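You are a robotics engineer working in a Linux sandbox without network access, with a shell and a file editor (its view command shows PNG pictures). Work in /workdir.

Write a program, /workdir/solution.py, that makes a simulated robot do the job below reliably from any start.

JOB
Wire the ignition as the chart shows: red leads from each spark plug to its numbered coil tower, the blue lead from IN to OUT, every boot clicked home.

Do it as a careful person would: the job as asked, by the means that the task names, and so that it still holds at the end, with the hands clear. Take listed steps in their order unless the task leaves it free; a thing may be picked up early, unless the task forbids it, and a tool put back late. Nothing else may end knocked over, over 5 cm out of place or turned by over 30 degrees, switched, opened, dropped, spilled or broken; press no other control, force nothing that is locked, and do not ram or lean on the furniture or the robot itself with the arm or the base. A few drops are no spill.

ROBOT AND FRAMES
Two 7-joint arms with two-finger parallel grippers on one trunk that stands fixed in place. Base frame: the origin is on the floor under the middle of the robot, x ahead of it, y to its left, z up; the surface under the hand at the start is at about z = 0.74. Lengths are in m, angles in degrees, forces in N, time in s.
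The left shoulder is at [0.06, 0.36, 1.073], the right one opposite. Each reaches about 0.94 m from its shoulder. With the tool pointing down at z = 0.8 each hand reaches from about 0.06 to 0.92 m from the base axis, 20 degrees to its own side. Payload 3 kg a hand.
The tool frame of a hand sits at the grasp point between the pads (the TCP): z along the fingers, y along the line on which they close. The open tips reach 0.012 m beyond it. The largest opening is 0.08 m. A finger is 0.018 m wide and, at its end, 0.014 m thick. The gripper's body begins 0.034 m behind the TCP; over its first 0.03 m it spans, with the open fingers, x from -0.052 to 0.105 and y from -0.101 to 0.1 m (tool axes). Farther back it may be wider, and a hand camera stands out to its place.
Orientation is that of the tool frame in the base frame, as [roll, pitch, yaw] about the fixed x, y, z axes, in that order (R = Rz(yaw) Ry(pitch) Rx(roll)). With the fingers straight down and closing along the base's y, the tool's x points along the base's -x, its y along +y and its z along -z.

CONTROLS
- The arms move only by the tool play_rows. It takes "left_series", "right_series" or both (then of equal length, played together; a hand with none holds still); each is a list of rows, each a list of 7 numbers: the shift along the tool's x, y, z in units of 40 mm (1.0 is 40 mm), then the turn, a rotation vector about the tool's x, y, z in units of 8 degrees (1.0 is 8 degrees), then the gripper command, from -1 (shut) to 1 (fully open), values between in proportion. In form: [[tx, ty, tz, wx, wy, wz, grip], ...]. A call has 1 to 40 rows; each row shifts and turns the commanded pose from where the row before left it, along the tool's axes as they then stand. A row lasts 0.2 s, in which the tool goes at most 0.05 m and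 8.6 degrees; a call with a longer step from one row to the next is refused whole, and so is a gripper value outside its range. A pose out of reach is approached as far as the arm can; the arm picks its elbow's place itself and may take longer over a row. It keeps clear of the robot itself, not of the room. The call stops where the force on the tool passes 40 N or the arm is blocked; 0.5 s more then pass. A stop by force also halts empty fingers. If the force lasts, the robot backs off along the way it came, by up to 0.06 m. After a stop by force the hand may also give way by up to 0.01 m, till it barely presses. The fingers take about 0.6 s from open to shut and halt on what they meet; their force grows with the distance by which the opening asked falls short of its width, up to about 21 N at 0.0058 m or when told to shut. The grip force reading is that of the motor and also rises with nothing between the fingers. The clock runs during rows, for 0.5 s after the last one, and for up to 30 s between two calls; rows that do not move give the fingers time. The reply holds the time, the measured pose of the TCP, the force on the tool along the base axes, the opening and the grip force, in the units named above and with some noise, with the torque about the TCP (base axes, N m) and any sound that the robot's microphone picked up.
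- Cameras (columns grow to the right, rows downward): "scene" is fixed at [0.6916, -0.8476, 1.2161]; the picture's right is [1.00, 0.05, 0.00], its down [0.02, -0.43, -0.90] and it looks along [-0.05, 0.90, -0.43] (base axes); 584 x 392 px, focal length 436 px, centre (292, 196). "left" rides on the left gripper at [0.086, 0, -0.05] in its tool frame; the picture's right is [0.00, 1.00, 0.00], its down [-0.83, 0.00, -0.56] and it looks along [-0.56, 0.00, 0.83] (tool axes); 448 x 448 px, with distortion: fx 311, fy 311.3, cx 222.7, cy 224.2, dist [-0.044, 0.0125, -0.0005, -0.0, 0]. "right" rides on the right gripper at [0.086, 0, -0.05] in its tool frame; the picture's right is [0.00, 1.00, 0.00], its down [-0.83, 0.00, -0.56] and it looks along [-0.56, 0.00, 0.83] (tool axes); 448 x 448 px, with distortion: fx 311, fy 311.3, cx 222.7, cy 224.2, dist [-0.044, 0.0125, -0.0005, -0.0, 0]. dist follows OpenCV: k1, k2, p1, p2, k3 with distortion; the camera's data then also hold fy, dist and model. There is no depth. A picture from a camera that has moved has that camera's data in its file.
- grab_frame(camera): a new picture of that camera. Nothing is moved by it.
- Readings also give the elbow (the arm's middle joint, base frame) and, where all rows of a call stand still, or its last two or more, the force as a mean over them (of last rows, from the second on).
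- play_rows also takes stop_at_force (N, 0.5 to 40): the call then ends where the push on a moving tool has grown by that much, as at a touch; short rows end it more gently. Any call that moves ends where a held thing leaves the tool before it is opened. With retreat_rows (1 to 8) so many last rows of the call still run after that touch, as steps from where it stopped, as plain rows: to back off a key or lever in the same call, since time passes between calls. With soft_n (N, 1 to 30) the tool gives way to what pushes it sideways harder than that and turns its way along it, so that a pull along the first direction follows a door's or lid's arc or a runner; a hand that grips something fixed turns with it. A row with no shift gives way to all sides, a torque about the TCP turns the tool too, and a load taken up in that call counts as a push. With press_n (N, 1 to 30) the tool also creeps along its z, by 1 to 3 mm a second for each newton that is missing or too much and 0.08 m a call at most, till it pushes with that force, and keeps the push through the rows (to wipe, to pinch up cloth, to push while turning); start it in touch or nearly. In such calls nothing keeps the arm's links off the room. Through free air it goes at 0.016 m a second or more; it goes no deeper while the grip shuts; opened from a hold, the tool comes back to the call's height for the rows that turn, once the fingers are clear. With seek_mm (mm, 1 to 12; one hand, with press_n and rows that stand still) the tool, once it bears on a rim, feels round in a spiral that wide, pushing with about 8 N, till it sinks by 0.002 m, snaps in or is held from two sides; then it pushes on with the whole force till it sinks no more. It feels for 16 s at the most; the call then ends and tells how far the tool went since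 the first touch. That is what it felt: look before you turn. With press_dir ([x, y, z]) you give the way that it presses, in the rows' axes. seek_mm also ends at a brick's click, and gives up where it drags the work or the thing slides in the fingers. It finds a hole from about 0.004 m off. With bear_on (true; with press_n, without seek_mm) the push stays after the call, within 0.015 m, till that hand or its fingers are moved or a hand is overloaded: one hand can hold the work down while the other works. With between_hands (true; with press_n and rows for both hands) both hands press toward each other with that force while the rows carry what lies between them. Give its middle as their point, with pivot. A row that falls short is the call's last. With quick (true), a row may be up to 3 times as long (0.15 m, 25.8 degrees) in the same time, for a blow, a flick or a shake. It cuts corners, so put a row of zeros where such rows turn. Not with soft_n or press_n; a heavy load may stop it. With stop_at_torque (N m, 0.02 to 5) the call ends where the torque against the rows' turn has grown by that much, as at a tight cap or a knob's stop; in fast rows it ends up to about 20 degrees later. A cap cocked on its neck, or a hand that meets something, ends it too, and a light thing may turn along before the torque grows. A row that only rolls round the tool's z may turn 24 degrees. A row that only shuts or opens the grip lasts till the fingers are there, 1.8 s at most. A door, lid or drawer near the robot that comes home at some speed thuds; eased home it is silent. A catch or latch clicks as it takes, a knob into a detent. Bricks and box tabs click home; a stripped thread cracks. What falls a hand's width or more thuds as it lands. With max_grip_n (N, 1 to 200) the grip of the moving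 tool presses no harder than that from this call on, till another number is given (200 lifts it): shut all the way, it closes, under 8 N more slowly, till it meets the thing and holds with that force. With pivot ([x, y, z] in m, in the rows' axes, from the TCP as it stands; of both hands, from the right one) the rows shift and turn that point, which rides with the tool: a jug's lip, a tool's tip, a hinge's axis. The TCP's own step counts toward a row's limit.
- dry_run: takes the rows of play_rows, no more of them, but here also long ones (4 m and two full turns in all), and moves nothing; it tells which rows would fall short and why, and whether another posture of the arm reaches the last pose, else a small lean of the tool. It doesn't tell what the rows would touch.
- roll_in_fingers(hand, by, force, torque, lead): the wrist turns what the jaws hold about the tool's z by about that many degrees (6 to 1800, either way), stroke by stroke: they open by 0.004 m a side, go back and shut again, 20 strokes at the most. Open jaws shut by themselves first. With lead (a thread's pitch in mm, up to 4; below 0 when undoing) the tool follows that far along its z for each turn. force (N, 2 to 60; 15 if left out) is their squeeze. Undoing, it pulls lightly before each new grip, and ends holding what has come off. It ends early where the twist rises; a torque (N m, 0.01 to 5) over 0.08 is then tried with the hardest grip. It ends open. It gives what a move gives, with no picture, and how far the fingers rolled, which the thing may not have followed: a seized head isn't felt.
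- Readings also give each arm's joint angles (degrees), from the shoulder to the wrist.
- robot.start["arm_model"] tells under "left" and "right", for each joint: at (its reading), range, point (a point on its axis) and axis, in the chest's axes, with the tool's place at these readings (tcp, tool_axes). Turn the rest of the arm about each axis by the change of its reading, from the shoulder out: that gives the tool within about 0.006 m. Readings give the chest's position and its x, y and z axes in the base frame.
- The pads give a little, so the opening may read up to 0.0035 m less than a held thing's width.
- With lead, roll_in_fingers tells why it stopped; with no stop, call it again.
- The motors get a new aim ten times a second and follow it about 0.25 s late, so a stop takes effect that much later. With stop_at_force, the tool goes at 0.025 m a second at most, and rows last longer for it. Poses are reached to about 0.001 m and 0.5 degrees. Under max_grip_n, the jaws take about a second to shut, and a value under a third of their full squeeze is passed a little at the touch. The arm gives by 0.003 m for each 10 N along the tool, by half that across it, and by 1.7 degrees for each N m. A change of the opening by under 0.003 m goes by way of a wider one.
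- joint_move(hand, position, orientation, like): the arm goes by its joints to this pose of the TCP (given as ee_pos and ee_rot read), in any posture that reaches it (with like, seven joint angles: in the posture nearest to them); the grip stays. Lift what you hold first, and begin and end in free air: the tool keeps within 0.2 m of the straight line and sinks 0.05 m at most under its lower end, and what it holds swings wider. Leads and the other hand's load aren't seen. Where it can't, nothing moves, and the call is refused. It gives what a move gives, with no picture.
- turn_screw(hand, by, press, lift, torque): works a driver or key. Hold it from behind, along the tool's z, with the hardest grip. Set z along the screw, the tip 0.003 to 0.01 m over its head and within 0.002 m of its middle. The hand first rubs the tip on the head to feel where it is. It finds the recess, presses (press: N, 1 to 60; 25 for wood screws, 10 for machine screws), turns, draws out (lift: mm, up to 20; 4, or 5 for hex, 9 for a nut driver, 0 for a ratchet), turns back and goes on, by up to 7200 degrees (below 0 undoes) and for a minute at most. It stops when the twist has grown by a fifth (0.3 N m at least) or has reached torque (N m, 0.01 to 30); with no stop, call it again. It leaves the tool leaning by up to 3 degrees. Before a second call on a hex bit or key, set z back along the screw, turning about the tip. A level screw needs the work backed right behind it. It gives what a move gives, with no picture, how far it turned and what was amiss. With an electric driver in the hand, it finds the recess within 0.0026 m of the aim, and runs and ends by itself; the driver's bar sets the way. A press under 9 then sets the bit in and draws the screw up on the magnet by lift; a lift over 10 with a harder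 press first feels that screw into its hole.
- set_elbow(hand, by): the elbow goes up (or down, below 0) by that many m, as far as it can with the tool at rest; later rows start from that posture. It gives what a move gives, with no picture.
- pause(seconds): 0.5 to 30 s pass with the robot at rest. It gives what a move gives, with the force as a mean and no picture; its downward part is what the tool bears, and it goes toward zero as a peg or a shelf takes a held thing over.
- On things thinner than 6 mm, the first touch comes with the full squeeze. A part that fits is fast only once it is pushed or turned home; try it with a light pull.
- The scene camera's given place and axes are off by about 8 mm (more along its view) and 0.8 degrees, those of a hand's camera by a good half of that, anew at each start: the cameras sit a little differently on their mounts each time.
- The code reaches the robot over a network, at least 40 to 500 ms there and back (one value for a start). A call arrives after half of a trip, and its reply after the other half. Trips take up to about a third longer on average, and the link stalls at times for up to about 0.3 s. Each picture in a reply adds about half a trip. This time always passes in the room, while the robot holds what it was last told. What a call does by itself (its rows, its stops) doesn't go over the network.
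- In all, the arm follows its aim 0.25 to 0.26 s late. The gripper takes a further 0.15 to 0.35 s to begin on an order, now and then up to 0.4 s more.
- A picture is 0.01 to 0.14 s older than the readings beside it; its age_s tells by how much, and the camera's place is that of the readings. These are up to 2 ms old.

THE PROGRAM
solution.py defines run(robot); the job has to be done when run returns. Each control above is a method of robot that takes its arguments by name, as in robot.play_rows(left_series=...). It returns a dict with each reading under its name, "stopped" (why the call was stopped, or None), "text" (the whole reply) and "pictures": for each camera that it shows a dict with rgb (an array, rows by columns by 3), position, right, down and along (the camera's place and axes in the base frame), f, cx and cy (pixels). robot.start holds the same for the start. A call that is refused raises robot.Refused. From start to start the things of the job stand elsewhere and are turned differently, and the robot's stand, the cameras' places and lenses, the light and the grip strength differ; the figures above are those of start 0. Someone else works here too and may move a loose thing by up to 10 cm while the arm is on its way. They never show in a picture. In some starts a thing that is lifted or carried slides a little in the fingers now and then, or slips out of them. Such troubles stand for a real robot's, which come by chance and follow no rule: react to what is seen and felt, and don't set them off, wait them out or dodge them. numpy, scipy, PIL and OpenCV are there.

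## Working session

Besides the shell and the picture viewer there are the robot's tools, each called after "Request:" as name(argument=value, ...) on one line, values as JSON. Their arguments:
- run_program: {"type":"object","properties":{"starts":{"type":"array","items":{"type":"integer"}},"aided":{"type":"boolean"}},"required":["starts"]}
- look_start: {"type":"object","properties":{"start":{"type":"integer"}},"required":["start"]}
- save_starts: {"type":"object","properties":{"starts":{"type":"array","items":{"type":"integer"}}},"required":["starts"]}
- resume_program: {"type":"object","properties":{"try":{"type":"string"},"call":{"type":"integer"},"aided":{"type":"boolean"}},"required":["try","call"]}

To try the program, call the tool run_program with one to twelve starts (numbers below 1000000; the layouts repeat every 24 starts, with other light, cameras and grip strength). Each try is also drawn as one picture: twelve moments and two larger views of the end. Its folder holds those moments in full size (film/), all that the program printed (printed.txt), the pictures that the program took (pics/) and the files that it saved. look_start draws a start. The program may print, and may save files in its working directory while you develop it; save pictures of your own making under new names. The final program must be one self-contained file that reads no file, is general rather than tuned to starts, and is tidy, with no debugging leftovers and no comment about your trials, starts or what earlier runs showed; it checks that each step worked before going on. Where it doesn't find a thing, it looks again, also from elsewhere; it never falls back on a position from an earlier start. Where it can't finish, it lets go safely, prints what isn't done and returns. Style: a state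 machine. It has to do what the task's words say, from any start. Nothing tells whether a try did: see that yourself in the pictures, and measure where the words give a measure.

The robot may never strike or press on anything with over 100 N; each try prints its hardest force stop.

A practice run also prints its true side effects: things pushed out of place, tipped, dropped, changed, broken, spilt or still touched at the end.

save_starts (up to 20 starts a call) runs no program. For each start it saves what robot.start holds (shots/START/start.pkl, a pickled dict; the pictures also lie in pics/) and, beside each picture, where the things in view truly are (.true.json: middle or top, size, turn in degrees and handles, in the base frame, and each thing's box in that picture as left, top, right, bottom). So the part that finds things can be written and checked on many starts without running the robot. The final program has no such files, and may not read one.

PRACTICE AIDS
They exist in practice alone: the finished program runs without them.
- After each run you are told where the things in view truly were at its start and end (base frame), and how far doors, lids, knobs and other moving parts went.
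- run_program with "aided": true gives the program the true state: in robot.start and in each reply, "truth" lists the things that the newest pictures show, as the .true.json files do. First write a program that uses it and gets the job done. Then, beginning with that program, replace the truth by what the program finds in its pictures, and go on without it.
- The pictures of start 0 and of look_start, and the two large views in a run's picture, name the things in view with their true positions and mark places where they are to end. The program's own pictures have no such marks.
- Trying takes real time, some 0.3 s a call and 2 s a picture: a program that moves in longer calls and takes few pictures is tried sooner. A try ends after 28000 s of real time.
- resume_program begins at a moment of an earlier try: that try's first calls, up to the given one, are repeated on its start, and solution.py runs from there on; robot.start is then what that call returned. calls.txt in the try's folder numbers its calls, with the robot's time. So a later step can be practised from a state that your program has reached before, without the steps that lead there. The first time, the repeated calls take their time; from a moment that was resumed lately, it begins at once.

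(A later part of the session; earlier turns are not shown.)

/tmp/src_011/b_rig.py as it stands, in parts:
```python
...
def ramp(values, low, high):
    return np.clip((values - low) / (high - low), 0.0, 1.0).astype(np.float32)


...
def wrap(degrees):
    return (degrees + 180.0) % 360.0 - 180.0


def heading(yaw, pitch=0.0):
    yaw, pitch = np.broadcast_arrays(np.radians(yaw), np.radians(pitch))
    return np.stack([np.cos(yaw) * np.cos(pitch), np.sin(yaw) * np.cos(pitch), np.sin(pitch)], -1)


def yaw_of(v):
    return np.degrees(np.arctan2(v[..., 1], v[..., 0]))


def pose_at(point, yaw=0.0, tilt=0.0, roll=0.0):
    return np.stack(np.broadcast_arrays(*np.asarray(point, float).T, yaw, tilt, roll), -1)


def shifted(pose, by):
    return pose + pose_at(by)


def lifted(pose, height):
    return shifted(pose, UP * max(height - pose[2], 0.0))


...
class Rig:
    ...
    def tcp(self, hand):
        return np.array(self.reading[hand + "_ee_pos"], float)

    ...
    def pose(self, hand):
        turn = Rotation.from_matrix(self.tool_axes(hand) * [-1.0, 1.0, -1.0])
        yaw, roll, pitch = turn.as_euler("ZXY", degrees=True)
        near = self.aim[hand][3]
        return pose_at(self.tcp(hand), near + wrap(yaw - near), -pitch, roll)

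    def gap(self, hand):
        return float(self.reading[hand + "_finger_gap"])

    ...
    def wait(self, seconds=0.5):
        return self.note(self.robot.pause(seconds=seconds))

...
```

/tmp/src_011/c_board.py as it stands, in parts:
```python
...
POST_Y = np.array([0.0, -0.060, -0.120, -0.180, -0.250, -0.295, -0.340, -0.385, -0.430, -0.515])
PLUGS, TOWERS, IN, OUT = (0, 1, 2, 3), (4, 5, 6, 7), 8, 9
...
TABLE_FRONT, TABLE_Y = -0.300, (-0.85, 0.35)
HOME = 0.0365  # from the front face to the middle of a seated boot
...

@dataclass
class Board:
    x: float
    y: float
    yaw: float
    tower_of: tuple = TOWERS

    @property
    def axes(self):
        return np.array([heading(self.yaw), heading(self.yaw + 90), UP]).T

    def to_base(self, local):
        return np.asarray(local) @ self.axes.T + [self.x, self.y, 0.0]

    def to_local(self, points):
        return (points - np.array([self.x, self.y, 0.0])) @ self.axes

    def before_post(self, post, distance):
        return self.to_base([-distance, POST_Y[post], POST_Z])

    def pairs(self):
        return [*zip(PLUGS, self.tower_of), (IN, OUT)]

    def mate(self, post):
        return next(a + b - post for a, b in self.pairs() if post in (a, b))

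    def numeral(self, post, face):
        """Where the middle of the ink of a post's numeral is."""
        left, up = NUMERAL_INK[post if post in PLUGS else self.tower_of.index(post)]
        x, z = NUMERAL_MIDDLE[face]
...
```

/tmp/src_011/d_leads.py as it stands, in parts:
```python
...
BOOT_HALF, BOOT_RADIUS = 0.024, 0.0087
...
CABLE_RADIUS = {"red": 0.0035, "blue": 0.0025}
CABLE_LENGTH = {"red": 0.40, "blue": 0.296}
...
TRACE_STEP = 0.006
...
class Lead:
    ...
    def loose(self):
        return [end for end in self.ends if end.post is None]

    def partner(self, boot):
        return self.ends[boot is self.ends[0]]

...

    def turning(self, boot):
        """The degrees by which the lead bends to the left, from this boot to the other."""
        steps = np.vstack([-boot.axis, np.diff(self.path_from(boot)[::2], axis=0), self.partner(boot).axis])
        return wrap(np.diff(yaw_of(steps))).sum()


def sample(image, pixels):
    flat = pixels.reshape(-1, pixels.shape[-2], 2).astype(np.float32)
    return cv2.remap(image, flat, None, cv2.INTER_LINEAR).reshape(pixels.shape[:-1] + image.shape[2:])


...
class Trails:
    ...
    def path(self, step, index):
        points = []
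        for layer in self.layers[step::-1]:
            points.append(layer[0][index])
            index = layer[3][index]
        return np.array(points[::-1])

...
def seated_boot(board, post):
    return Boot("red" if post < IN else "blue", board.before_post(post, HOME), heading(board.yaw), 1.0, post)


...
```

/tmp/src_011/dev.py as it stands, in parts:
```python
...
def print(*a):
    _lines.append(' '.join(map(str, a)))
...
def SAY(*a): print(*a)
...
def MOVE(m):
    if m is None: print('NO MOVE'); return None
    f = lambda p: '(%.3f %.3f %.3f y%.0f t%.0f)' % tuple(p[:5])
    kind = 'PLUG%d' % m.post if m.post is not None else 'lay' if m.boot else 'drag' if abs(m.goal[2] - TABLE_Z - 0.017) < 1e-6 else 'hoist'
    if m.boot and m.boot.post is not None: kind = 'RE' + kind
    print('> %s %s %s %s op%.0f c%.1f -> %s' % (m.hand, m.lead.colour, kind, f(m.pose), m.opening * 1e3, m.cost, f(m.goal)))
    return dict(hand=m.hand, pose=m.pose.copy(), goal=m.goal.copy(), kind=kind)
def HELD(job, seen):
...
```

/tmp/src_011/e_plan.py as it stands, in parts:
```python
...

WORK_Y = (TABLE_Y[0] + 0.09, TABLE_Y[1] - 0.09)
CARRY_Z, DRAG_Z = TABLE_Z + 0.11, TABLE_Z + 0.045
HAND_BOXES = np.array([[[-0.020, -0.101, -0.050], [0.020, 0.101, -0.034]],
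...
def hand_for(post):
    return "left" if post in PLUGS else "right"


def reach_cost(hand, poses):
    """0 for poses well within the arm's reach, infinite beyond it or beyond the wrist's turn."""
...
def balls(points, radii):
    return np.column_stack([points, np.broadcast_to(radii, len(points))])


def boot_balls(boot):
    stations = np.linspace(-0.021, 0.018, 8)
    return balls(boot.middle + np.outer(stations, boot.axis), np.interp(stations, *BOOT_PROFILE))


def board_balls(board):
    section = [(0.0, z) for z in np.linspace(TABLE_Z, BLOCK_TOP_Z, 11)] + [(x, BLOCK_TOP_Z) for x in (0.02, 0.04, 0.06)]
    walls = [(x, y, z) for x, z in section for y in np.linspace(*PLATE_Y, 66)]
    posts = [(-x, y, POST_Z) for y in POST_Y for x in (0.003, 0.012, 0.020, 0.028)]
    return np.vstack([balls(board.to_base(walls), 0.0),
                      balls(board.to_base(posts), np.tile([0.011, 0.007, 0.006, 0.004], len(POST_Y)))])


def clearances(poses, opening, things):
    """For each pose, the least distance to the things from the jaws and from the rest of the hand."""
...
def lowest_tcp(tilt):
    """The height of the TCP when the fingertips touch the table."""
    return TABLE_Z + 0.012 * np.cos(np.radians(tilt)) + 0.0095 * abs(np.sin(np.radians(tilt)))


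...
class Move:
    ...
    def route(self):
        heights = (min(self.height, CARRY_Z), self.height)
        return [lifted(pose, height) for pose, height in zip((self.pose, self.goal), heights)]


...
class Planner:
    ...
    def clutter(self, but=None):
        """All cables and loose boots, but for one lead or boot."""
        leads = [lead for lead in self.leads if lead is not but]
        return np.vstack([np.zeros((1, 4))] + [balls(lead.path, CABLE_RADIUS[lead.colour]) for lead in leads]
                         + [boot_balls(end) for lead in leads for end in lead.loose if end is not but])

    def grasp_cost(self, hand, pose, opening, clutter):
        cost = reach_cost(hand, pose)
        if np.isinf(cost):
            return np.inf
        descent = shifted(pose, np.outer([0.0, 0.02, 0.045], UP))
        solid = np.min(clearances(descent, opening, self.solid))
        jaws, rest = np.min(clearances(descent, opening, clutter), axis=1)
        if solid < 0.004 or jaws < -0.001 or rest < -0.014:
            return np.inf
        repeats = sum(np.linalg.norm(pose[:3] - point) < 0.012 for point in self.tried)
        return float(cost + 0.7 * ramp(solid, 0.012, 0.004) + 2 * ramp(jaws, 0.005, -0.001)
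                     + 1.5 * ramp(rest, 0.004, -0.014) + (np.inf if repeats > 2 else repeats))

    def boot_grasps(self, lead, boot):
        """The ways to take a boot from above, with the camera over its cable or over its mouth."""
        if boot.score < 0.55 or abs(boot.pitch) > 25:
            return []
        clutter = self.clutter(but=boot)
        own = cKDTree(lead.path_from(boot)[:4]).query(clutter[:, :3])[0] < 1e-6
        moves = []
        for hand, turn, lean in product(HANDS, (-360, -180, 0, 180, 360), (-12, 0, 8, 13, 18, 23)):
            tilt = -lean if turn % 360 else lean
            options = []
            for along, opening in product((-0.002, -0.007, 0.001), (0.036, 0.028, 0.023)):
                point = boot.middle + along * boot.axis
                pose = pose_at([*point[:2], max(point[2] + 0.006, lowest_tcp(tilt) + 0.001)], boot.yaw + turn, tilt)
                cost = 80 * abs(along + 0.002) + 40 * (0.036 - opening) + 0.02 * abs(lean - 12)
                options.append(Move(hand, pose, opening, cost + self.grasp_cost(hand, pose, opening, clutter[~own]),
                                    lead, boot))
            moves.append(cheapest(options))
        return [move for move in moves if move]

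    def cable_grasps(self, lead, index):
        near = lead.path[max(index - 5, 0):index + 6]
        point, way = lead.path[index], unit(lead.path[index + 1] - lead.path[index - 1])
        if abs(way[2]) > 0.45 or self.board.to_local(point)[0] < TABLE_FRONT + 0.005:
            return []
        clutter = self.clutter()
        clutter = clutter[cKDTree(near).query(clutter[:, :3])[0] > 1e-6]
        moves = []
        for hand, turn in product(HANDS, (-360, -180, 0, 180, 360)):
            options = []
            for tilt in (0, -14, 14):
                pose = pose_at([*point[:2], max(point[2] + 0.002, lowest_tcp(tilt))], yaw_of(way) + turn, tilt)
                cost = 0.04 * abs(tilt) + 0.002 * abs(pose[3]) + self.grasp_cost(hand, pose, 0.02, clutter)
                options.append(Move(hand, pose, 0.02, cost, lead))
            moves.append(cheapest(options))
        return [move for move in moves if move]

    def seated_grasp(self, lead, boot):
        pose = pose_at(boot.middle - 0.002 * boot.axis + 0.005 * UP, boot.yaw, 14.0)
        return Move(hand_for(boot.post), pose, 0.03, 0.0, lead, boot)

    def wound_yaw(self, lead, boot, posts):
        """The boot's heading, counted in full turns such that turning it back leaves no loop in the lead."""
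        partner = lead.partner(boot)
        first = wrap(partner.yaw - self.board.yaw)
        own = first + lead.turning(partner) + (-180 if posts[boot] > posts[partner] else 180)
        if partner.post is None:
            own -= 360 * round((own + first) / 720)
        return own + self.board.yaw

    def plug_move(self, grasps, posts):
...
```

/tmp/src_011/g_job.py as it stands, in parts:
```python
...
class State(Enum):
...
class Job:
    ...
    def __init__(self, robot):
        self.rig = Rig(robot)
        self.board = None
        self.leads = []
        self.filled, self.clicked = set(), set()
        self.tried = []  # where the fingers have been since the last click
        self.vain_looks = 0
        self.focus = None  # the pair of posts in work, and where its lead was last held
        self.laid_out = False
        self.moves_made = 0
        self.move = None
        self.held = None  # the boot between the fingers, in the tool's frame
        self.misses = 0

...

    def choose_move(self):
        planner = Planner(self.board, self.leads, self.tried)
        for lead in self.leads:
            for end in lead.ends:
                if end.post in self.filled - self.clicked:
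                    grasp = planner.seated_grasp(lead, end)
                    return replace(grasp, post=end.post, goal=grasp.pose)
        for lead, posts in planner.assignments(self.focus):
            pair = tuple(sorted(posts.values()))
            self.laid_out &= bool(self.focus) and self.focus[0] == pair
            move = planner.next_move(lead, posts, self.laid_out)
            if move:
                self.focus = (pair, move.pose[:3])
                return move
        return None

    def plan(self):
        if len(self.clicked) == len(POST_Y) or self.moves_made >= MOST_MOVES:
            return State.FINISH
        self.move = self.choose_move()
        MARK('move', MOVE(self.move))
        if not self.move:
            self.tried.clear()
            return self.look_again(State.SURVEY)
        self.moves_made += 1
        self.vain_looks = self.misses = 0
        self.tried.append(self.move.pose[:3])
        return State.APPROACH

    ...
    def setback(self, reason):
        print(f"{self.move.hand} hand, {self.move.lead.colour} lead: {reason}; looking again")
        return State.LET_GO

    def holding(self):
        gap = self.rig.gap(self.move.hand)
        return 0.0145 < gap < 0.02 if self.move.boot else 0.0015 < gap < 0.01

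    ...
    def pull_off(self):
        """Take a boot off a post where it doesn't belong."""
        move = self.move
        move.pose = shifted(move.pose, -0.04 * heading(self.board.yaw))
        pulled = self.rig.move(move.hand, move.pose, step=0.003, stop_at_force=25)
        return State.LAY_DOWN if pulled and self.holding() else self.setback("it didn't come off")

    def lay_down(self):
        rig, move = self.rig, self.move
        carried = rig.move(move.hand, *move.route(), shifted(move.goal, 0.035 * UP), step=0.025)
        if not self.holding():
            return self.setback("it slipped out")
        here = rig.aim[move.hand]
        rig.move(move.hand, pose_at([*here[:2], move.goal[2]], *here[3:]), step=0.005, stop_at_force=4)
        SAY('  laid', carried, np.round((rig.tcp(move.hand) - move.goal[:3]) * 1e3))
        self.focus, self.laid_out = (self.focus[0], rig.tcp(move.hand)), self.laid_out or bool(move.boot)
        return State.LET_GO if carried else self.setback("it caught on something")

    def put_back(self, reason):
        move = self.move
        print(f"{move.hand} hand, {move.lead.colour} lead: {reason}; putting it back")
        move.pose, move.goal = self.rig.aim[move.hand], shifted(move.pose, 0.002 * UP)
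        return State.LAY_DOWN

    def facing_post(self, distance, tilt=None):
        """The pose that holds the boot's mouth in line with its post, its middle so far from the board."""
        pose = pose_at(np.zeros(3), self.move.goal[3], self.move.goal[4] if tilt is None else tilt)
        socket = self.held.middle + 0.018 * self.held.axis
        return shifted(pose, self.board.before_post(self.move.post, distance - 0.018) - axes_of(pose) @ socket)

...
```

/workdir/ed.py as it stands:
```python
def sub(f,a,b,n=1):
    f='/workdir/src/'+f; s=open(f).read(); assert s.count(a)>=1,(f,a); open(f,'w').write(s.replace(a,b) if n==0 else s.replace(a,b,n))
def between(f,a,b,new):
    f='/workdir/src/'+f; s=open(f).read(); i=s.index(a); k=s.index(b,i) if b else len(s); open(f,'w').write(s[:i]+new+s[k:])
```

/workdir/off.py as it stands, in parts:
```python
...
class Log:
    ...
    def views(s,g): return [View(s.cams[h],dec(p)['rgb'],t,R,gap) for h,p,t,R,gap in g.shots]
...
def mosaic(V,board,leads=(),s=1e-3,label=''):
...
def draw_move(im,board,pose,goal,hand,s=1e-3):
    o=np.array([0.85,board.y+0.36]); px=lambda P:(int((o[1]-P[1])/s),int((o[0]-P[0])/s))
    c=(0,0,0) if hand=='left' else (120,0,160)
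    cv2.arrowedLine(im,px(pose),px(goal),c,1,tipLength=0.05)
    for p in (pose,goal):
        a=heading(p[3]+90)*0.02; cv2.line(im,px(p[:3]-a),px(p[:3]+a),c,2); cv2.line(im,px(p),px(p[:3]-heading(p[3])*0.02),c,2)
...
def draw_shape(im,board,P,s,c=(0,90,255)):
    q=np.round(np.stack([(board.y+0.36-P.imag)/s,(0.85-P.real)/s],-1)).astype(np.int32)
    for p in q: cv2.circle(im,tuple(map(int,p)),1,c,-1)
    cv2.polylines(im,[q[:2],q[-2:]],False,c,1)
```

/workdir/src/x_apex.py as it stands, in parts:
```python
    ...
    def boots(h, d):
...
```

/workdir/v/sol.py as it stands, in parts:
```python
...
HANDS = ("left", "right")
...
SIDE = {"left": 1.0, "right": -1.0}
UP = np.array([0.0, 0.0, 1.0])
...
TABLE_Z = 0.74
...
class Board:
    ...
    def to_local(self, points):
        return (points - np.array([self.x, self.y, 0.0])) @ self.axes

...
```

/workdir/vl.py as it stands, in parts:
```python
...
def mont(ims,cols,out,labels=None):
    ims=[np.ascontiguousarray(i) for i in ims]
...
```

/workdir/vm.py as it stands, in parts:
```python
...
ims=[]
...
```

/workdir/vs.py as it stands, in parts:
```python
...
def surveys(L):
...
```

View /workdir/v/a.png

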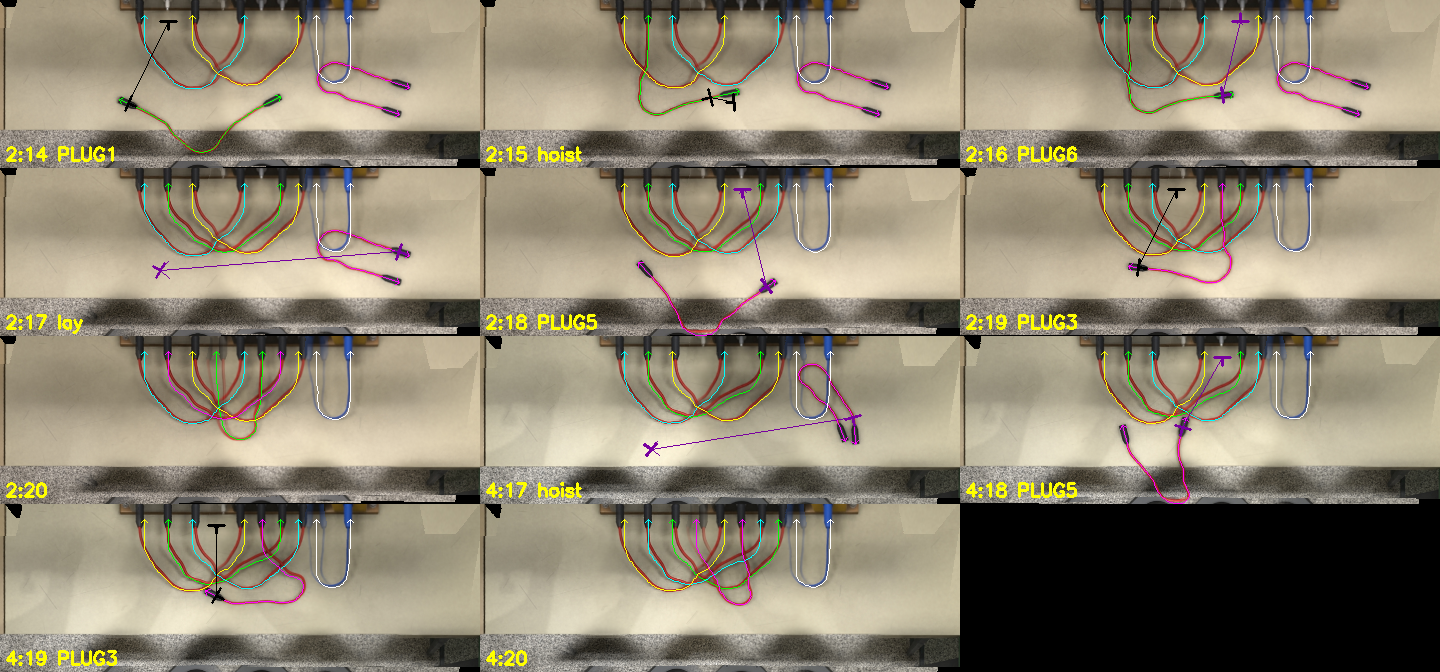

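```bash
cd /workdir
cat runs/011_*/say.txt | grep -E "PLUG" | sed -E 's/.*(left|right) (red|blue) (RE)?PLUG[0-9].*-> .* y(-?[0-9]+) t(-?[0-9]+)\)/\1 \4 \5/' | sort | uniq -c | awk '{printf "%s %s y%s t%s; ",$1,$2,$3,$4}'; echo; cat runs/011_*/say.txt | grep -E "looking again|putting" | sort | uniq -c
python - <<'E'
from vs import *
for r in ['011_start2','011_start4','011_start6','011_start8']:
    L=Log(r); S=surveys(L)
    for l in S[-1].leads:
        p=L.board.to_local(l.path); k=np.argmin(p[:,0])
        print(r,[e.post for e in l.ends],'apex depth %.0f y %.0f h %.0f'%((p[k,0]+.3)*1e3,p[k,1]*1e3,(p[k,2]-.74)*1e3), 'h at -0.1,-0.13,-0.16:',[round((p[np.argmax(p[:,0]<x),2]-.74)*1e3) for x in (-.1,-.13,-.16)])
E
```

```text
9 left y-0 t13; 7 left y-180 t-13; 1 left y-180 t-19; 5 left y0 t13; 1 left y0 t18; 3 left y0 t23; 2 left y0 t8; 7 right y-0 t13; 2 right y-0 t18; 1 right y-0 t19; 1 right y-0 t21; 3 right y-0 t23; 1 right y-0 t27; 2 right y-0 t8; 10 right y0 t13; 4 right y0 t18; 1 right y0 t23; 2 right y0 t8; 6 right y180 t-13; 1 right y180 t-18; 4 right y180 t-23; 
      1 left hand, red lead: it sits askew in the fingers; putting it back
      1 left hand, red lead: it slipped out; looking again
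      1 right hand, red lead: it sits askew in the fingers; putting it back
      2 right hand, red lead: something is in the fingers' way; looking again
011_start2 [3, 5] apex depth 68 y -236 h 28 h at -0.1,-0.13,-0.16: [49, 44, 42]
011_start2 [0, 4] apex depth 108 y -122 h 13 h at -0.1,-0.13,-0.16: [47, 38, 26]
011_start2 [2, 7] apex depth 114 y -250 h 16 h at -0.1,-0.13,-0.16: [47, 36, 24]
011_start2 [1, 6] apex depth 118 y -196 h 26 h at -0.1,-0.13,-0.16: [50, 42, 36]
011_start2 [8, 9] apex depth 118 y -476 h 28 h at -0.1,-0.13,-0.16: [48, 34, 29]
011_start4 [2, 7] apex depth 116 y -262 h 11 h at -0.1,-0.13,-0.16: [44, 32, 20]
011_start4 [1, 6] apex depth 126 y -154 h 23 h at -0.1,-0.13,-0.16: [48, 29, 22]
011_start4 [0, 4] apex depth 110 y -106 h 9 h at -0.1,-0.13,-0.16: [50, 38, 29]
011_start4 [3, 5] apex depth 76 y -285 h 20 h at -0.1,-0.13,-0.16: [53, 49, 41]
011_start4 [8, 9] apex depth 119 y -475 h 26 h at -0.1,-0.13,-0.16: [49, 42, 36]
011_start6 [1, 6] apex depth 123 y -195 h 12 h at -0.1,-0.13,-0.16: [50, 40, 22]
011_start6 [2, 7] apex depth 118 y -263 h 6 h at -0.1,-0.13,-0.16: [44, 32, 13]
011_start6 [3, 5] apex depth 83 y -216 h 4 h at -0.1,-0.13,-0.16: [48, 37, 31]
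011_start6 [0, 4] apex depth 196 y -52 h 44 h at -0.1,-0.13,-0.16: [48, 55, 55]
011_start6 [8, 9] apex depth 148 y -488 h 38 h at -0.1,-0.13,-0.16: [44, 35, 55]
011_start8 [2, 7] apex depth 114 y -245 h 16 h at -0.1,-0.13,-0.16: [48, 39, 29]
011_start8 [3, 5] apex depth 70 y -216 h 16 h at -0.1,-0.13,-0.16: [50, 43, 38]
011_start8 [0, 4] apex depth 112 y -115 h 3 h at -0.1,-0.13,-0.16: [48, 37, 25]
011_start8 [1, 6] apex depth 128 y -161 h 16 h at -0.1,-0.13,-0.16: [45, 31, 16]
011_start8 [8, 9] apex depth 118 y -468 h 27 h at -0.1,-0.13,-0.16: [50, 42, 34]
```

```bash
cd /workdir && python vm.py 011_start2 0 011_start4 0 011_start6 0 011_start8 0 011_start11 0 011_start13 0 011_start15 0 011_start19 0 010_start0 0
```

```text
(no output)
```

View /workdir/v/a.png

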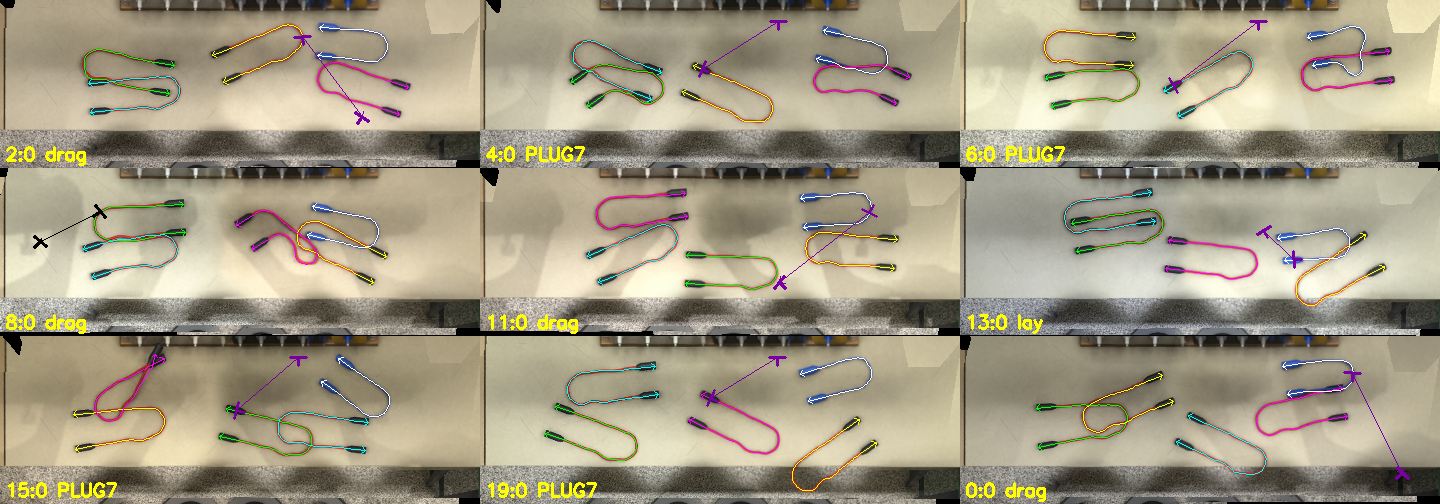

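```bash
cd /workdir && python vm.py 012_start13 0-5 012_start15 0-2 012_start2 0-2
```

```text
(no output)
```

View /workdir/v/a.png

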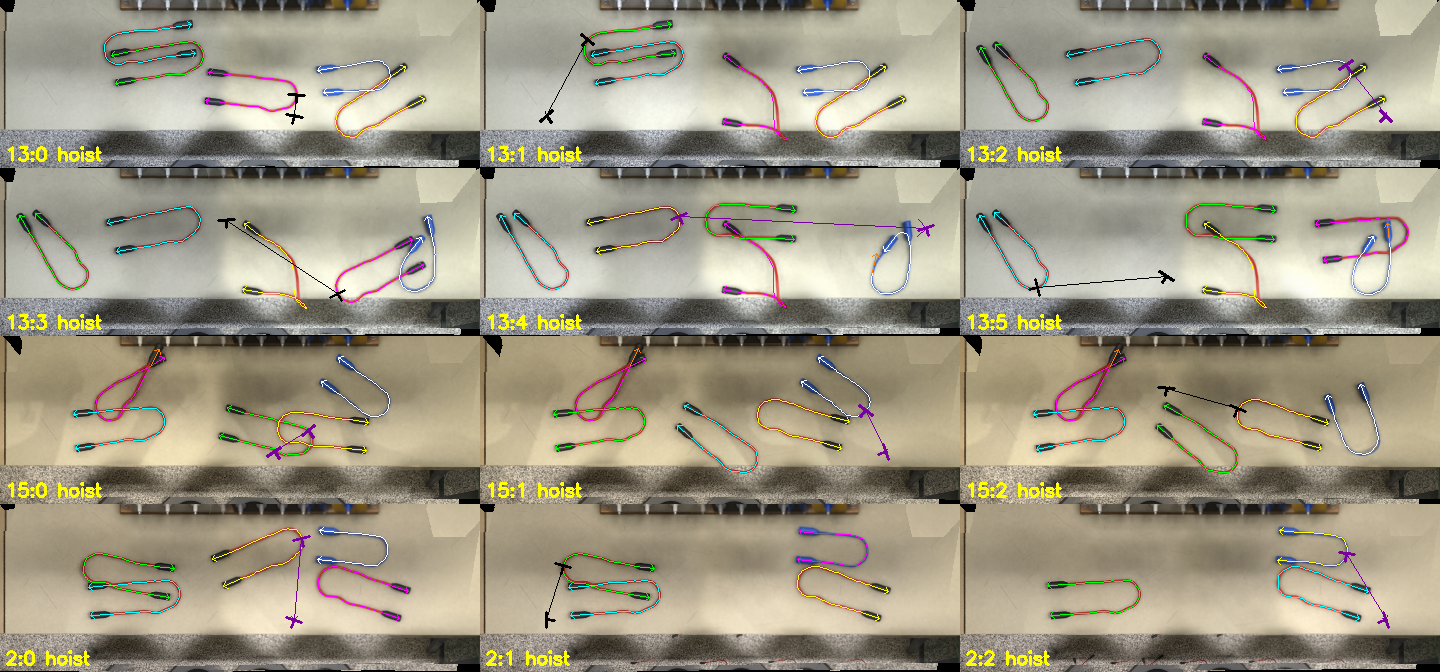

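```bash
cd /workdir && python - <<'E'
from ed import *
between('d_leads.py','    def turning(self, boot):','def sample(','''    @property
    def bend(self):
        return self.path[len(self.path) // 2]

    @property
    def yaw(self):
        """The heading from the bend to the boots."""
        return yaw_of(self.ends[0].middle + self.ends[1].middle - 2 * self.bend)

    @property
    def points(self):
        return np.vstack([self.ends[0].middle, self.path[::2], self.ends[1].middle])


''')
sub('e_plan.py','WORK_Y = (TABLE_Y[0] + 0.09, TABLE_Y[1] - 0.09)\n','''BEND_RADIUS = 0.036  # left to itself, a lead lies like a hairpin
RUN_IN = 0.07  # how far its boots trail on the table when it is laid down
''')
between('e_plan.py','@dataclass\nclass Move:','    def grasp_cost(','''def grid(*values):
    return [column.ravel() for column in np.meshgrid(*values)]


def gaps(points, things):
    """Distances as seen from above."""
    return cKDTree(things[:, :2]).query(points[..., :2])[0]


def lead_balls(leads, but=None):
    return np.vstack([np.zeros((1, 4))] + [balls(lead.path, CABLE_RADIUS[lead.colour]) for lead in leads]
                     + [boot_balls(end) for lead in leads for end in lead.loose if end is not but])


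def leg_length(colour):
    return CABLE_LENGTH[colour] / 2 + 2 * BOOT_HALF - (np.pi / 2 - 1) * BEND_RADIUS


def hairpins(colour, places, longer=0.0):
    """Points from boot to boot of relaxed leads; a place is the pose of the bend, heading for the boots."""
    along = np.linspace(-1, 1, 41) * (CABLE_LENGTH[colour] / 2 + BOOT_HALF + longer)
    arc = np.clip(along / BEND_RADIUS, -np.pi / 2, np.pi / 2)
    ahead, aside = np.abs(along) + BEND_RADIUS * (1 - np.cos(arc) - np.abs(arc)), BEND_RADIUS * np.sin(arc)
    yaws = places[..., None, 3]
    return places[..., None, :3] + ahead[:, None] * heading(yaws) + aside[:, None] * heading(yaws + 90)


def trailing_route(goal, yaw, leg):
    """The way down for a lead that hangs by its bend: flat at first, then an arc, so that its legs don't buckle."""
    arc = np.radians([14, 28, 44, 60, 76])
    stations = [(leg + RUN_IN, leg + 0.045), (leg + RUN_IN - 0.01, leg + 0.006),
                *zip(leg * (1 - np.sin(arc)), (leg - 0.018) * np.cos(arc))]
    return [shifted(goal, back * heading(yaw) + height * UP) for back, height in stations]


@dataclass
class Move:
    """Take hold of a boot or a cable, then plug it onto a post or bring it to a goal on the table."""
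    hand: str
    pose: np.ndarray
    opening: float
    cost: float
    lead: Lead
    boot: Boot = None
    post: int = None
    goal: np.ndarray = None
    route: list = None  # the poses on the way, after a lift to the height of the first


def cheapest(moves):
    return min((move for move in moves if move and np.isfinite(move.cost)), key=lambda move: move.cost, default=None)


class Planner:
    """Picks the next move from one survey of the table.

    Each lead is first laid along the table's front, its bend before one of its posts. The boot nearer to the
    board goes onto that post; the other then still lies in the open, clear of the leads that are wired already.
    """

    def __init__(self, board, leads, tried, unplugged):
        self.board, self.leads, self.tried, self.unplugged = board, leads, tried, unplugged
        self.spare = [lead for lead in leads if len(lead.loose) == 2]
        self.wiring = lead_balls([lead for lead in leads if not lead.loose])
        seated = [boot_balls(end) for lead in leads for end in lead.ends if end.post is not None]
        self.solid = np.vstack([board_balls(board), *seated])

    def others(self, lead):
        return lead_balls([other for other in self.leads if other is not lead])

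    def places(self, depths, sides, yaws):
        """Poses on the table, for all of these distances from its front edge, positions along it and headings."""
        depths, sides, yaws = grid(depths, sides, yaws)
        points = np.column_stack([TABLE_FRONT + depths, sides, np.full(len(yaws), TABLE_Z)])
        return pose_at(self.board.to_base(points), yaws + self.board.yaw)

    def margins(self, points):
        """Distances to the table's edge."""
        x, y, _ = np.moveaxis(self.board.to_local(points), -1, 0)
        return np.min([x - TABLE_FRONT, y - TABLE_Y[0], TABLE_Y[1] - y], axis=0)

''')
sub('e_plan.py','clutter = self.clutter(but=boot)','clutter = lead_balls(self.leads, but=boot)')
sub('e_plan.py','clutter = self.clutter()','clutter = lead_balls(self.leads)')
sub('e_plan.py','self.board.to_local(point)[0] < TABLE_FRONT + 0.005:','self.margins(point) < -0.03 or point[2] < TABLE_Z:')
sub('e_plan.py','def boot_grasps(self, lead, boot):','def boot_grasps(self, lead, boot, hands):')
sub('e_plan.py','for hand, turn, lean in product(HANDS,','for hand, turn, lean in product(hands,')
between('e_plan.py','    def wound_yaw(',None,'''    def plug_move(self, lead, boot, post):
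        moves = []
        for grasp in self.boot_grasps(lead, boot, [hand_for(post)]):
            facing = np.cos(np.radians(grasp.pose[3] - boot.yaw))
            yaw = self.board.yaw - (facing < 0) * 180 * SIDE[grasp.hand]
            lean = facing * grasp.pose[4] - boot.pitch
            if 6 < lean < 27:
                goal = pose_at(self.board.before_post(post, HOME - 0.008), yaw, facing * lean)
                looped = abs(yaw - grasp.pose[3]) > 180
                cost = grasp.cost + 2 * reach_cost(grasp.hand, goal) + 4 * looped + 0.6 * (facing < 0)
                moves.append(replace(grasp, post=post, goal=goal, cost=cost))
        return cheapest(moves)

    def route_cost(self, move):
        corners = [lifted(move.pose, move.route[0][2]), *move.route, move.goal]
        poses = np.vstack([np.linspace(*corners[:2], 10), corners[2:]])
        solid, wiring, others = (np.min(clearances(poses, 0.02, things))
                                 for things in (self.solid, self.wiring, self.others(move.lead)))
        if solid < 0.004 or wiring < -0.008:
            return np.inf
        return 2 * ramp(others, 0.002, -0.012) + 0.5 * reach_cost(move.hand, poses).max()

    def best_route(self, moves):
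        moves = sorted((move for move in moves if np.isfinite(move.cost)), key=lambda move: move.cost)[:60]
        return cheapest(replace(move, cost=move.cost + self.route_cost(move)) for move in moves)

    def crowding(self, points, things):
        """How hard it would be to take hold at these points."""
        margins = self.margins(points)
        return (3 * ramp(gaps(points, things), 0.05, 0.015) + 3 * ramp(gaps(points, self.solid), 0.11, 0.04)
                + ramp(margins, 0.06, 0.035) + 20 * ramp(margins, 0.04, 0.0))

    def lying_cost(self, points, things):
        """How badly leads along these points would lie among these things, the board and the table's edges."""
        margins = self.margins(points).min(axis=-1)
        return (self.crowding(points[:, [0, -1]], things).max(axis=-1)
                + 2 * ramp(gaps(points, things).min(axis=-1), 0.02, 0.0)
                + 20 * ramp(gaps(points, self.solid).min(axis=-1), 0.04, 0.0)
                + 20 * ramp(self.board.to_local(points)[..., 0].max(axis=-1), -0.05, -0.02)
                + 0.5 * ramp(margins, 0.03, 0.0) + 10 * ramp(margins, 0.005, -0.05))

    def carry_move(self, lead, places, costs):
        """Lift a lead by its bend till it hangs, and trail it onto the table at the best of these places."""
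        touchdowns = hairpins(lead.colour, places, RUN_IN)[:, [0, -1]]
        costs = costs + 10 * ramp(np.minimum(self.margins(touchdowns), gaps(touchdowns, self.solid)), 0.04, 0).sum(1)
        for point in (lead.bend, *self.tried):
            costs = costs + ramp(np.linalg.norm(places[:, :2] - point[:2], axis=1), 0.025, 0.0)
        best = np.argsort(costs)[:400]
        places, costs = places[best], costs[best]
        moves = []
        for offset in range(-4, 5):
            leg = leg_length(lead.colour) + 0.7 * TRACE_STEP * abs(offset)
            for grasp, loop in product(self.cable_grasps(lead, len(lead.path) // 2 + offset), (-360, 0, 360)):
                across = wrap(grasp.pose[3] - lead.yaw)
                across = np.sign(across) * np.clip(abs(across), 55, 125)
                goals = places + pose_at(UP * (lowest_tcp(grasp.pose[4]) + 0.002 - TABLE_Z), across + loop, grasp.pose[4])
                routes = np.array(trailing_route(goals, places[:, 3], leg))
                totals = (costs + grasp.cost + 0.1 * offset ** 2 + np.abs(goals[:, 3] - grasp.pose[3]) / 500
                          + np.maximum(reach_cost(grasp.hand, goals), reach_cost(grasp.hand, routes[0])))
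                moves += [replace(grasp, goal=goals[k], route=list(routes[:, k]), cost=totals[k])
                          for k in np.argsort(totals)[:3]]
        return self.best_route(moves)

    def drag_move(self, lead):
        """Slide a lead whose bend can't be taken, so that the bend comes into the open."""
        middle, grasps = len(lead.path) // 2, []
        for index in sorted(range(3, len(lead.path) - 3, 2), key=lambda k: abs(k - middle)):
            if len(grasps) < 16:
                grasps += [replace(grasp, cost=grasp.cost + 0.1 * abs(index - middle))
                           for grasp in self.cable_grasps(lead, index)]
        lengths, yaws = grid([0.06, 0.09, 0.12, 0.16], np.arange(0, 360, 15))
        shifts = lengths[:, None] * heading(yaws)
        costs = (3 * lengths + self.crowding(lead.bend + shifts, self.others(lead))
                 + 0.5 * self.lying_cost(lead.points + shifts[:, None], self.wiring))
        moves = []
        for grasp, k in product(grasps, np.argsort(costs)[:20]):
            goal = shifted(grasp.pose, shifts[k] + UP * (lowest_tcp(grasp.pose[4]) + 0.002 - grasp.pose[2]))
            if self.margins(goal[:3]) > 0.03 and reach_cost(grasp.hand, goal) < np.inf:
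                moves += [replace(grasp, goal=goal, route=[lifted(goal, height)],
                                  cost=grasp.cost + costs[k] + 10 * (height - DRAG_Z)) for height in (DRAG_Z, CARRY_Z)]
        return self.best_route(moves)

    def lay_move(self, grasps, post):
        """Lay a boot in the open, where it can wait with the lead's bend before this post."""
        moves = []
        for grasp in grasps:
            lead, boot, side = grasp.lead, grasp.boot, self.side_of_mate(post)
            spans = np.array([0.45, 0.4, 0.35, 0.3, 0.25]) * CABLE_LENGTH[lead.colour]
            places = self.places([0.055, 0.07, 0.09, 0.11, 0.125], POST_Y[post] + side * spans, [65 * side])
            things = np.vstack([self.others(lead), boot_balls(lead.partner(boot))])
            tilt = np.clip(grasp.pose[4] - np.cos(np.radians(grasp.pose[3] - boot.yaw)) * boot.pitch, -25, 23)
            goals = places + pose_at(UP * (lowest_tcp(tilt) + 0.002 - TABLE_Z), grasp.pose[3] - boot.yaw, tilt)
            costs = (grasp.cost + self.crowding(places[:, :3], things) + reach_cost(grasp.hand, goals)
                     - 3 * side * self.board.to_local(places[:, :3])[:, 1])
            moves += [replace(grasp, goal=goal, route=[lifted(goal, CARRY_Z)], cost=cost)
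                      for goal, cost in zip(goals, costs)]
        return self.best_route(moves)

    def side_of_mate(self, post):
        return np.sign(POST_Y[self.board.mate(post)] - POST_Y[post])

    def covering(self, lead):
        """The spare leads that lie across this one."""
        above = []
        for other in self.spare:
            distance, nearest = cKDTree(other.path[:, :2]).query(lead.path[:, :2])
            if (other.path[nearest, 2] - lead.path[:, 2])[distance < 0.006].sum() > 0.002:
                above.append(other)
        return above

    def intrusion(self, points, pair):
        """How far these points reach into the stretch of table before a pair of posts."""
        y = self.board.to_local(points)[..., 1]
        return np.minimum(POST_Y[pair[0]] - y, y - POST_Y[pair[1]])

    def in_the_way(self, lead, pair, room):
        """The other spare leads that lie in the room this one needs, would be buried by it, or may slide off."""
        return [other for other in self.spare if other is not lead
                and (gaps(other.points, room).min() < 0.025 or self.intrusion(other.bend, pair) > -0.03
                     or self.intrusion(other.points, pair).max() > 0.05
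                     or self.margins(other.points[[0, -1]]).min() < 0.0)]

    def parking_move(self, lead, pair, room):
        """Put a spare lead aside."""
        places = self.places(np.arange(0.04, 0.25, 0.02), np.arange(TABLE_Y[0] + 0.04, TABLE_Y[1] - 0.03, 0.02),
                             np.arange(-120, 121, 15))
        points, others = hairpins(lead.colour, places), self.others(lead)
        costs = (self.lying_cost(points, others) + self.crowding(places[:, :3], others)
                 + ramp(gaps(hairpins(lead.colour, places, RUN_IN)[:, [0, -1]], others), 0.04, 0.0).sum(axis=1)
                 + 20 * ramp(gaps(points, room).min(axis=1), 0.06, 0.02)
                 + 20 * ramp(self.intrusion(points, pair).max(axis=1), -0.07, -0.02)
                 + 3 * ramp(self.intrusion(points, (PLUGS[0], TOWERS[-1])).max(axis=1), -0.12, 0.05))
        return self.carry_move(lead, places, np.where(costs < 15, costs, np.inf))

    def first_plug(self, lead, post):
        """The move that puts a spare lead onto this post, if its other boot lies where it can wait."""
        waiting, boot = sorted(lead.ends, key=lambda end: self.board.to_local(end.middle)[0])
        side = self.side_of_mate(post)
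        span = side * (self.board.to_local(waiting.middle)[1] - POST_Y[post]) / CABLE_LENGTH[lead.colour]
        laid_out = (0.35 < span < 0.66 and 55 < side * wrap(lead.yaw - self.board.yaw) < 110
                    and all(35 < side * wrap(end.yaw - self.board.yaw) < 125 for end in lead.ends)
                    and 0.015 < self.margins(waiting.middle) < 0.13 and gaps(waiting.middle, self.wiring) > 0.03)
        return self.plug_move(lead, boot, post) if laid_out and waiting.score and not self.covering(lead) else None

    def laying_out(self, colour, post):
        """The places for a lead that goes onto this post first, and how bad each is."""
        side = self.side_of_mate(post)
        depths, slides, yaws = np.arange(0.03, 0.085, 0.01), np.arange(-0.04, 0.045, 0.02), np.array([75, 80, 85])
        places = self.places(depths, POST_Y[post] + side * slides, side * yaws)
        points = hairpins(colour, places)
        _, slides, yaws = grid(depths, slides, yaws)
        return places, (self.lying_cost(points, self.wiring) + 10 * np.abs(slides) + np.abs(yaws - 80) / 40
                        + 2 * ramp(self.margins(points[:, [0, -1]]).max(axis=1), 0.13, 0.16))

    def starting_move(self, pair):
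        """The next step toward getting a lead onto one of these posts."""
        colour = seated_boot(self.board, pair[0]).colour
        options = []
        for lead, post in product([lead for lead in self.spare if lead.colour == colour], pair):
            places, costs = self.laying_out(colour, post)
            move, room, cost = self.first_plug(lead, post), lead.points, 0.0
            if not move:
                move, room = self.carry_move(lead, places, costs), hairpins(colour, places[np.argmin(costs)], 0.05)
                cost = 3.0 + 1.5 * len(self.covering(lead))
            blocking = self.in_the_way(lead, pair, room)
            cost += (move.cost if move else costs.min() + 6) + 2.5 * len(blocking) + 6 * self.unplugged.count(post)
            options.append((cost, lead, move, blocking, room))
        for _, lead, move, blocking, room in sorted(options, key=lambda option: option[0]):
            if blocking:
                parkings = [self.parking_move(other, pair, room) for other in blocking]
                move = cheapest(replace(m, cost=m.cost + 3 * len(self.covering(m.lead))) for m in parkings if m)
            move = move or cheapest(self.drag_move(other) for other in blocking or [lead])
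            if move:
                return move
        return None

    def finishing_move(self, lead, sure):
        """Plug in the second boot of a lead; if that can't be done, take the first one off to begin anew."""
        boot = lead.loose[0]
        seated = lead.partner(boot)
        post = self.board.mate(seated.post)
        rival = next((other for other in self.leads for end in other.ends if end.post == post), None)
        if rival:
            move, sure = None, min(rival.loose[0].score, boot.score) > 0.75
        else:
            move = self.plug_move(lead, boot, post)
            if not move and len(self.tried) < 3:
                move = self.lay_move(self.boot_grasps(lead, boot, HANDS), seated.post)
        return move or (self.lay_move([self.seated_grasp(lead, seated)], seated.post) if sure else None)

    def next_move(self, sure):
        """Red leads go on from right to left, but last the one whose posts are close: its loop takes most room."""
        begun = [lead for lead in self.leads if len(lead.loose) == 1]
        move = cheapest(self.finishing_move(lead, sure) for lead in begun)
        if move or (begun and not sure):
            return move
        taken = {end.post for lead in self.leads for end in lead.ends}
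        *red, blue = self.board.pairs()
        red.sort(key=lambda pair: (np.ptp(POST_Y[list(pair)]) < 0.19, POST_Y[list(pair)].sum()))
        for pairs in (red, [blue]):
            pair = next((pair for pair in pairs if not taken & set(pair)), None)
            move = pair and self.starting_move(pair)
            if move or (pair and not sure):
                return move
        return None
''')
between('g_job.py','    def choose_move(self):','    def plan(self):','''    def choose_move(self):
        planner = Planner(self.board, self.leads, self.tried, self.unplugged)
        for lead in self.leads:
            for end in lead.ends:
                if end.post in self.filled - self.clicked:
                    grasp = planner.seated_grasp(lead, end)
                    return replace(grasp, post=end.post, goal=grasp.pose)
        return planner.next_move(sure=self.vain_looks > 0)

''')
sub('g_job.py','''        self.focus = None  # the pair of posts in work, and where its lead was last held
        self.laid_out = False
''','''        self.unplugged = []  # posts from which a boot had to come off again
''')
sub('g_job.py','''        """Take a boot off a post where it doesn't belong."""
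        move = self.move
''','''        """Take a boot off its post again."""
        move = self.move
        self.unplugged.append(move.boot.post)
''')
between('g_job.py','    def lay_down(self):','    def facing_post(','''    def lay_down(self):
        rig, move = self.rig, self.move
        over, *down = move.route
        carried = (rig.move(move.hand, lifted(rig.aim[move.hand], over[2]), over, step=0.025, rest=4 * bool(down))
                   and self.holding() and rig.move(move.hand, *down, shifted(move.goal, 0.025 * UP), step=0.022))
        if not self.holding():
            return self.setback("it slipped out")
        here = rig.aim[move.hand]
        rig.move(move.hand, pose_at([*here[:2], move.goal[2]], *here[3:]), step=0.005, stop_at_force=4)
        SAY('  laid', carried, np.round((rig.tcp(move.hand) - move.goal[:3]) * 1e3), rig.gap(move.hand))
        return State.LET_GO if carried else self.setback("it caught on something")

    def put_back(self, reason):
        move = self.move
        print(f"{move.hand} hand, {move.lead.colour} lead: {reason}; putting it back")
        move.goal, move.route = shifted(move.pose, 0.002 * UP), [lifted(move.pose, CARRY_Z)]
        return State.LAY_DOWN

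''')
sub('g_job.py','''        move.pose = shifted(move.pose, -0.04 * heading(self.board.yaw))
        pulled = self.rig.move(move.hand, move.pose, step=0.003, stop_at_force=25)''','''        pulled = self.rig.move(move.hand, shifted(move.pose, -0.04 * heading(self.board.yaw)), step=0.003,
                               stop_at_force=25)''')
sub('dev.py',"'drag' if abs(m.goal[2] - TABLE_Z - 0.017) < 1e-6 else 'hoist'","'drag' if len(m.route) == 1 else 'carry%.0f' % yaw_of(m.route[0] - m.goal)")
sub('dev.py',"kind=kind)","kind=kind, pred=hairpins(m.lead.colour, pose_at(m.goal[:3], yaw_of(m.route[0] - m.goal))) @ [1, 1j, 0] if 'carry' in kind else None)")
E
grep -n "grid" src/c_board.py src/d_leads.py src/b_rig.py | head -20; cat t_re.py; sed -n 30,40p off.py
cat > t_plan.py <<'E'
"""t_plan.py RUN i j-k RUN ...: plan anew on logged leads"""
from vs import *
exec(open('src/dev.py').read().split('def MOVE')[1].split('def HELD')[0].join(['def MOVE','']))
ims=[]
for a in sys.argv[1:]:
    if '_' in a: L=Log(a); S=surveys(L); run=a.split('start')[1]; continue
    r=[int(x) for x in a.split('-')]
    for i in range(r[0],min(r[-1]+1,len(S))):
        s=S[i]; sc=0.0025; t=time.time()
        m=Planner(L.board,s.leads,[],[]).next_move(True); print('%s:%d %.1fs'%(run,i,time.time()-t),end=' '); m=MOVE(m)
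        im=mosaic(L.views(s.g),L.board,s.leads,s=sc,label='%s:%d %s'%(run,i,m['kind'] if m else ''))
        if m: draw_move(im,L.board,m['pose'],m['goal'],m['hand'],s=sc)
        if m and m.get('pred') is not None: draw_shape(im,L.board,m['pred'],sc)
        ims.append(im)
mont(ims,3,'v/a.png')
E
python t_plan.py 011_start2 0 011_start4 0 011_start6 0 011_start8 0 011_start11 0 011_start13 0 011_start15 0 011_start19 0 010_start0 0
```

```text
src/c_board.py:61:    grid = (corner, -left * NUMERAL_PIXEL, -up * NUMERAL_PIXEL, size)
src/c_board.py:62:    grey = cv2.GaussianBlur(view.on_plane(view.rgb.mean(axis=2), *grid), (0, 0), 1.0)
src/c_board.py:63:    clear = view.on_plane(view.camera.free_of_fingers(view.gap).astype(np.float32), *grid) > 0.99
src/c_board.py:81:        found.append(Numeral(corner + grid[1] * column + grid[2] * row, unit(shape - shape.mean())))
src/d_leads.py:83:        columns, rows = np.meshgrid(*map(np.arange, view.camera.size))
src/d_leads.py:207:    yaws, pitches, slides = (grid.ravel() for grid in np.meshgrid(
src/d_leads.py:350:    grid = (tcp + axes @ corner, axes[:, 0] * pixel, axes[:, 2] * pixel, (209, 209))
src/d_leads.py:351:    layers = shot.view.on_plane(shot.rubber[expected.colour], *grid)
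src/d_leads.py:352:    x, z = np.meshgrid(corner[0] + pixel * np.arange(209), corner[2] + pixel * np.arange(209))
src/d_leads.py:355:    u, v = np.meshgrid(*[pixel * np.arange(-64, 65)] * 2)
src/b_rig.py:112:        """The image as it falls on a plane, sampled on a grid of (columns, rows)."""
"""t_re.py run survey...: redo perception and planning on logged surveys"""
from vs import *
def redo(L,s,plan=True):
    V=L.views(s.g); t=time.time(); shots=[Colours(v,L.board) for v in V]
    filled={p for p in range(10) if is_filled(L.board,shots,p)}
    leads=[l for c in ('red','blue') for l in find_leads(L.board,shots,c,filled)]; t1=time.time()
    print(' '.join('%s[%s]c%.0f' % (l.colour[0], ','.join('P%d' % e.post if e.post is not None else '%.2f' % e.score for e in l.ends), l.cost) for l in leads))
    P=Planner(L.board,leads,[]); m=None
    if plan:
        for lead,posts in P.assignments(None):
            m=P.next_move(lead,posts,False)
            if m: break
        print('  ',descr(m),'%.0fs %.0fs'%(t1-t,time.time()-t1))
    return V,leads,m
if __name__=='__main__':
    ims=[]
    for a in sys.argv[1:]:
        if '_' in a: L=Log(a); S=surveys(L); run=a; continue
        V,leads,m=redo(L,S[int(a)])
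        im=mosaic(V,L.board,leads,s=0.002,label=run+' '+a)
        if m: draw_move(im,L.board,m.pose,m.goal,m.hand,s=0.002)
        ims.append(im)
    mont(ims,2,'v/a.png')
                        for k2 in [k2 for k2 in cur.truth if np.linalg.norm(np.subtract(k2,t['centre']))<0.004]: del cur.truth[k2]
                        cur.truth[tuple(t['centre'])]=t
    def views(s,g): return [View(s.cams[h],dec(p)['rgb'],t,R,gap) for h,p,t,R,gap in g.shots]
    def tagged(s,tag): return [g for g in s.groups if g.tag==tag]
def cal7(run):
    L=Log(run); vl=L.views(L.tagged('calleft')[0]); vr=L.views(L.tagged('calright')[0])
    b=board_from_rows(find_row(vl[0],PLUGS),find_row(vr[0],TOWERS))
    L.calviews=vl+vr+L.views(L.tagged('survey')[0])
    ok=calibrate(b,[L.cams[h] for h in HANDS],L.calviews); L.board=b
    return L,ok
def load7(run):
2:0 2.4s > right red carry-80 (0.758 -0.140 0.754 y5 t14) op20 c1.1 -> (0.585 0.136 0.756 y173 t14)
4:0 2.7s > left red carry60 (0.646 0.162 0.752 y33 t0) op20 c4.7 -> (0.584 0.306 0.754 y-4 t0)
6:0 2.0s > right red carry80 (0.702 -0.162 0.752 y25 t0) op20 c0.5 -> (0.585 -0.200 0.754 y-16 t0)
8:0 3.1s > right red drag (0.618 -0.170 0.762 y-42 t0) op20 c1.0 -> (0.566 -0.140 0.754 y-42 t0)
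11:0 3.2s > left red carry-120 (0.691 0.077 0.752 y-154 t0) op20 c1.1 -> (0.745 0.496 0.754 y-27 t0)
13:0 2.5s > left red drag (0.677 0.136 0.752 y-62 t0) op20 c1.3 -> (0.613 0.199 0.754 y-62 t0)
15:0 2.4s > right red carry-75 (0.616 -0.128 0.752 y3 t0) op20 c1.3 -> (0.585 -0.325 0.754 y25 t0)
19:0 1.4s > right red PLUG7 (0.695 0.038 0.756 y64 t23) op36 c0.6 -> (0.796 -0.129 0.795 y-0 t23)
0:0 2.6s > right red carry-75 (0.637 -0.175 0.752 y6 t0) op20 c3.0 -> (0.625 -0.325 0.754 y8 t0)
```

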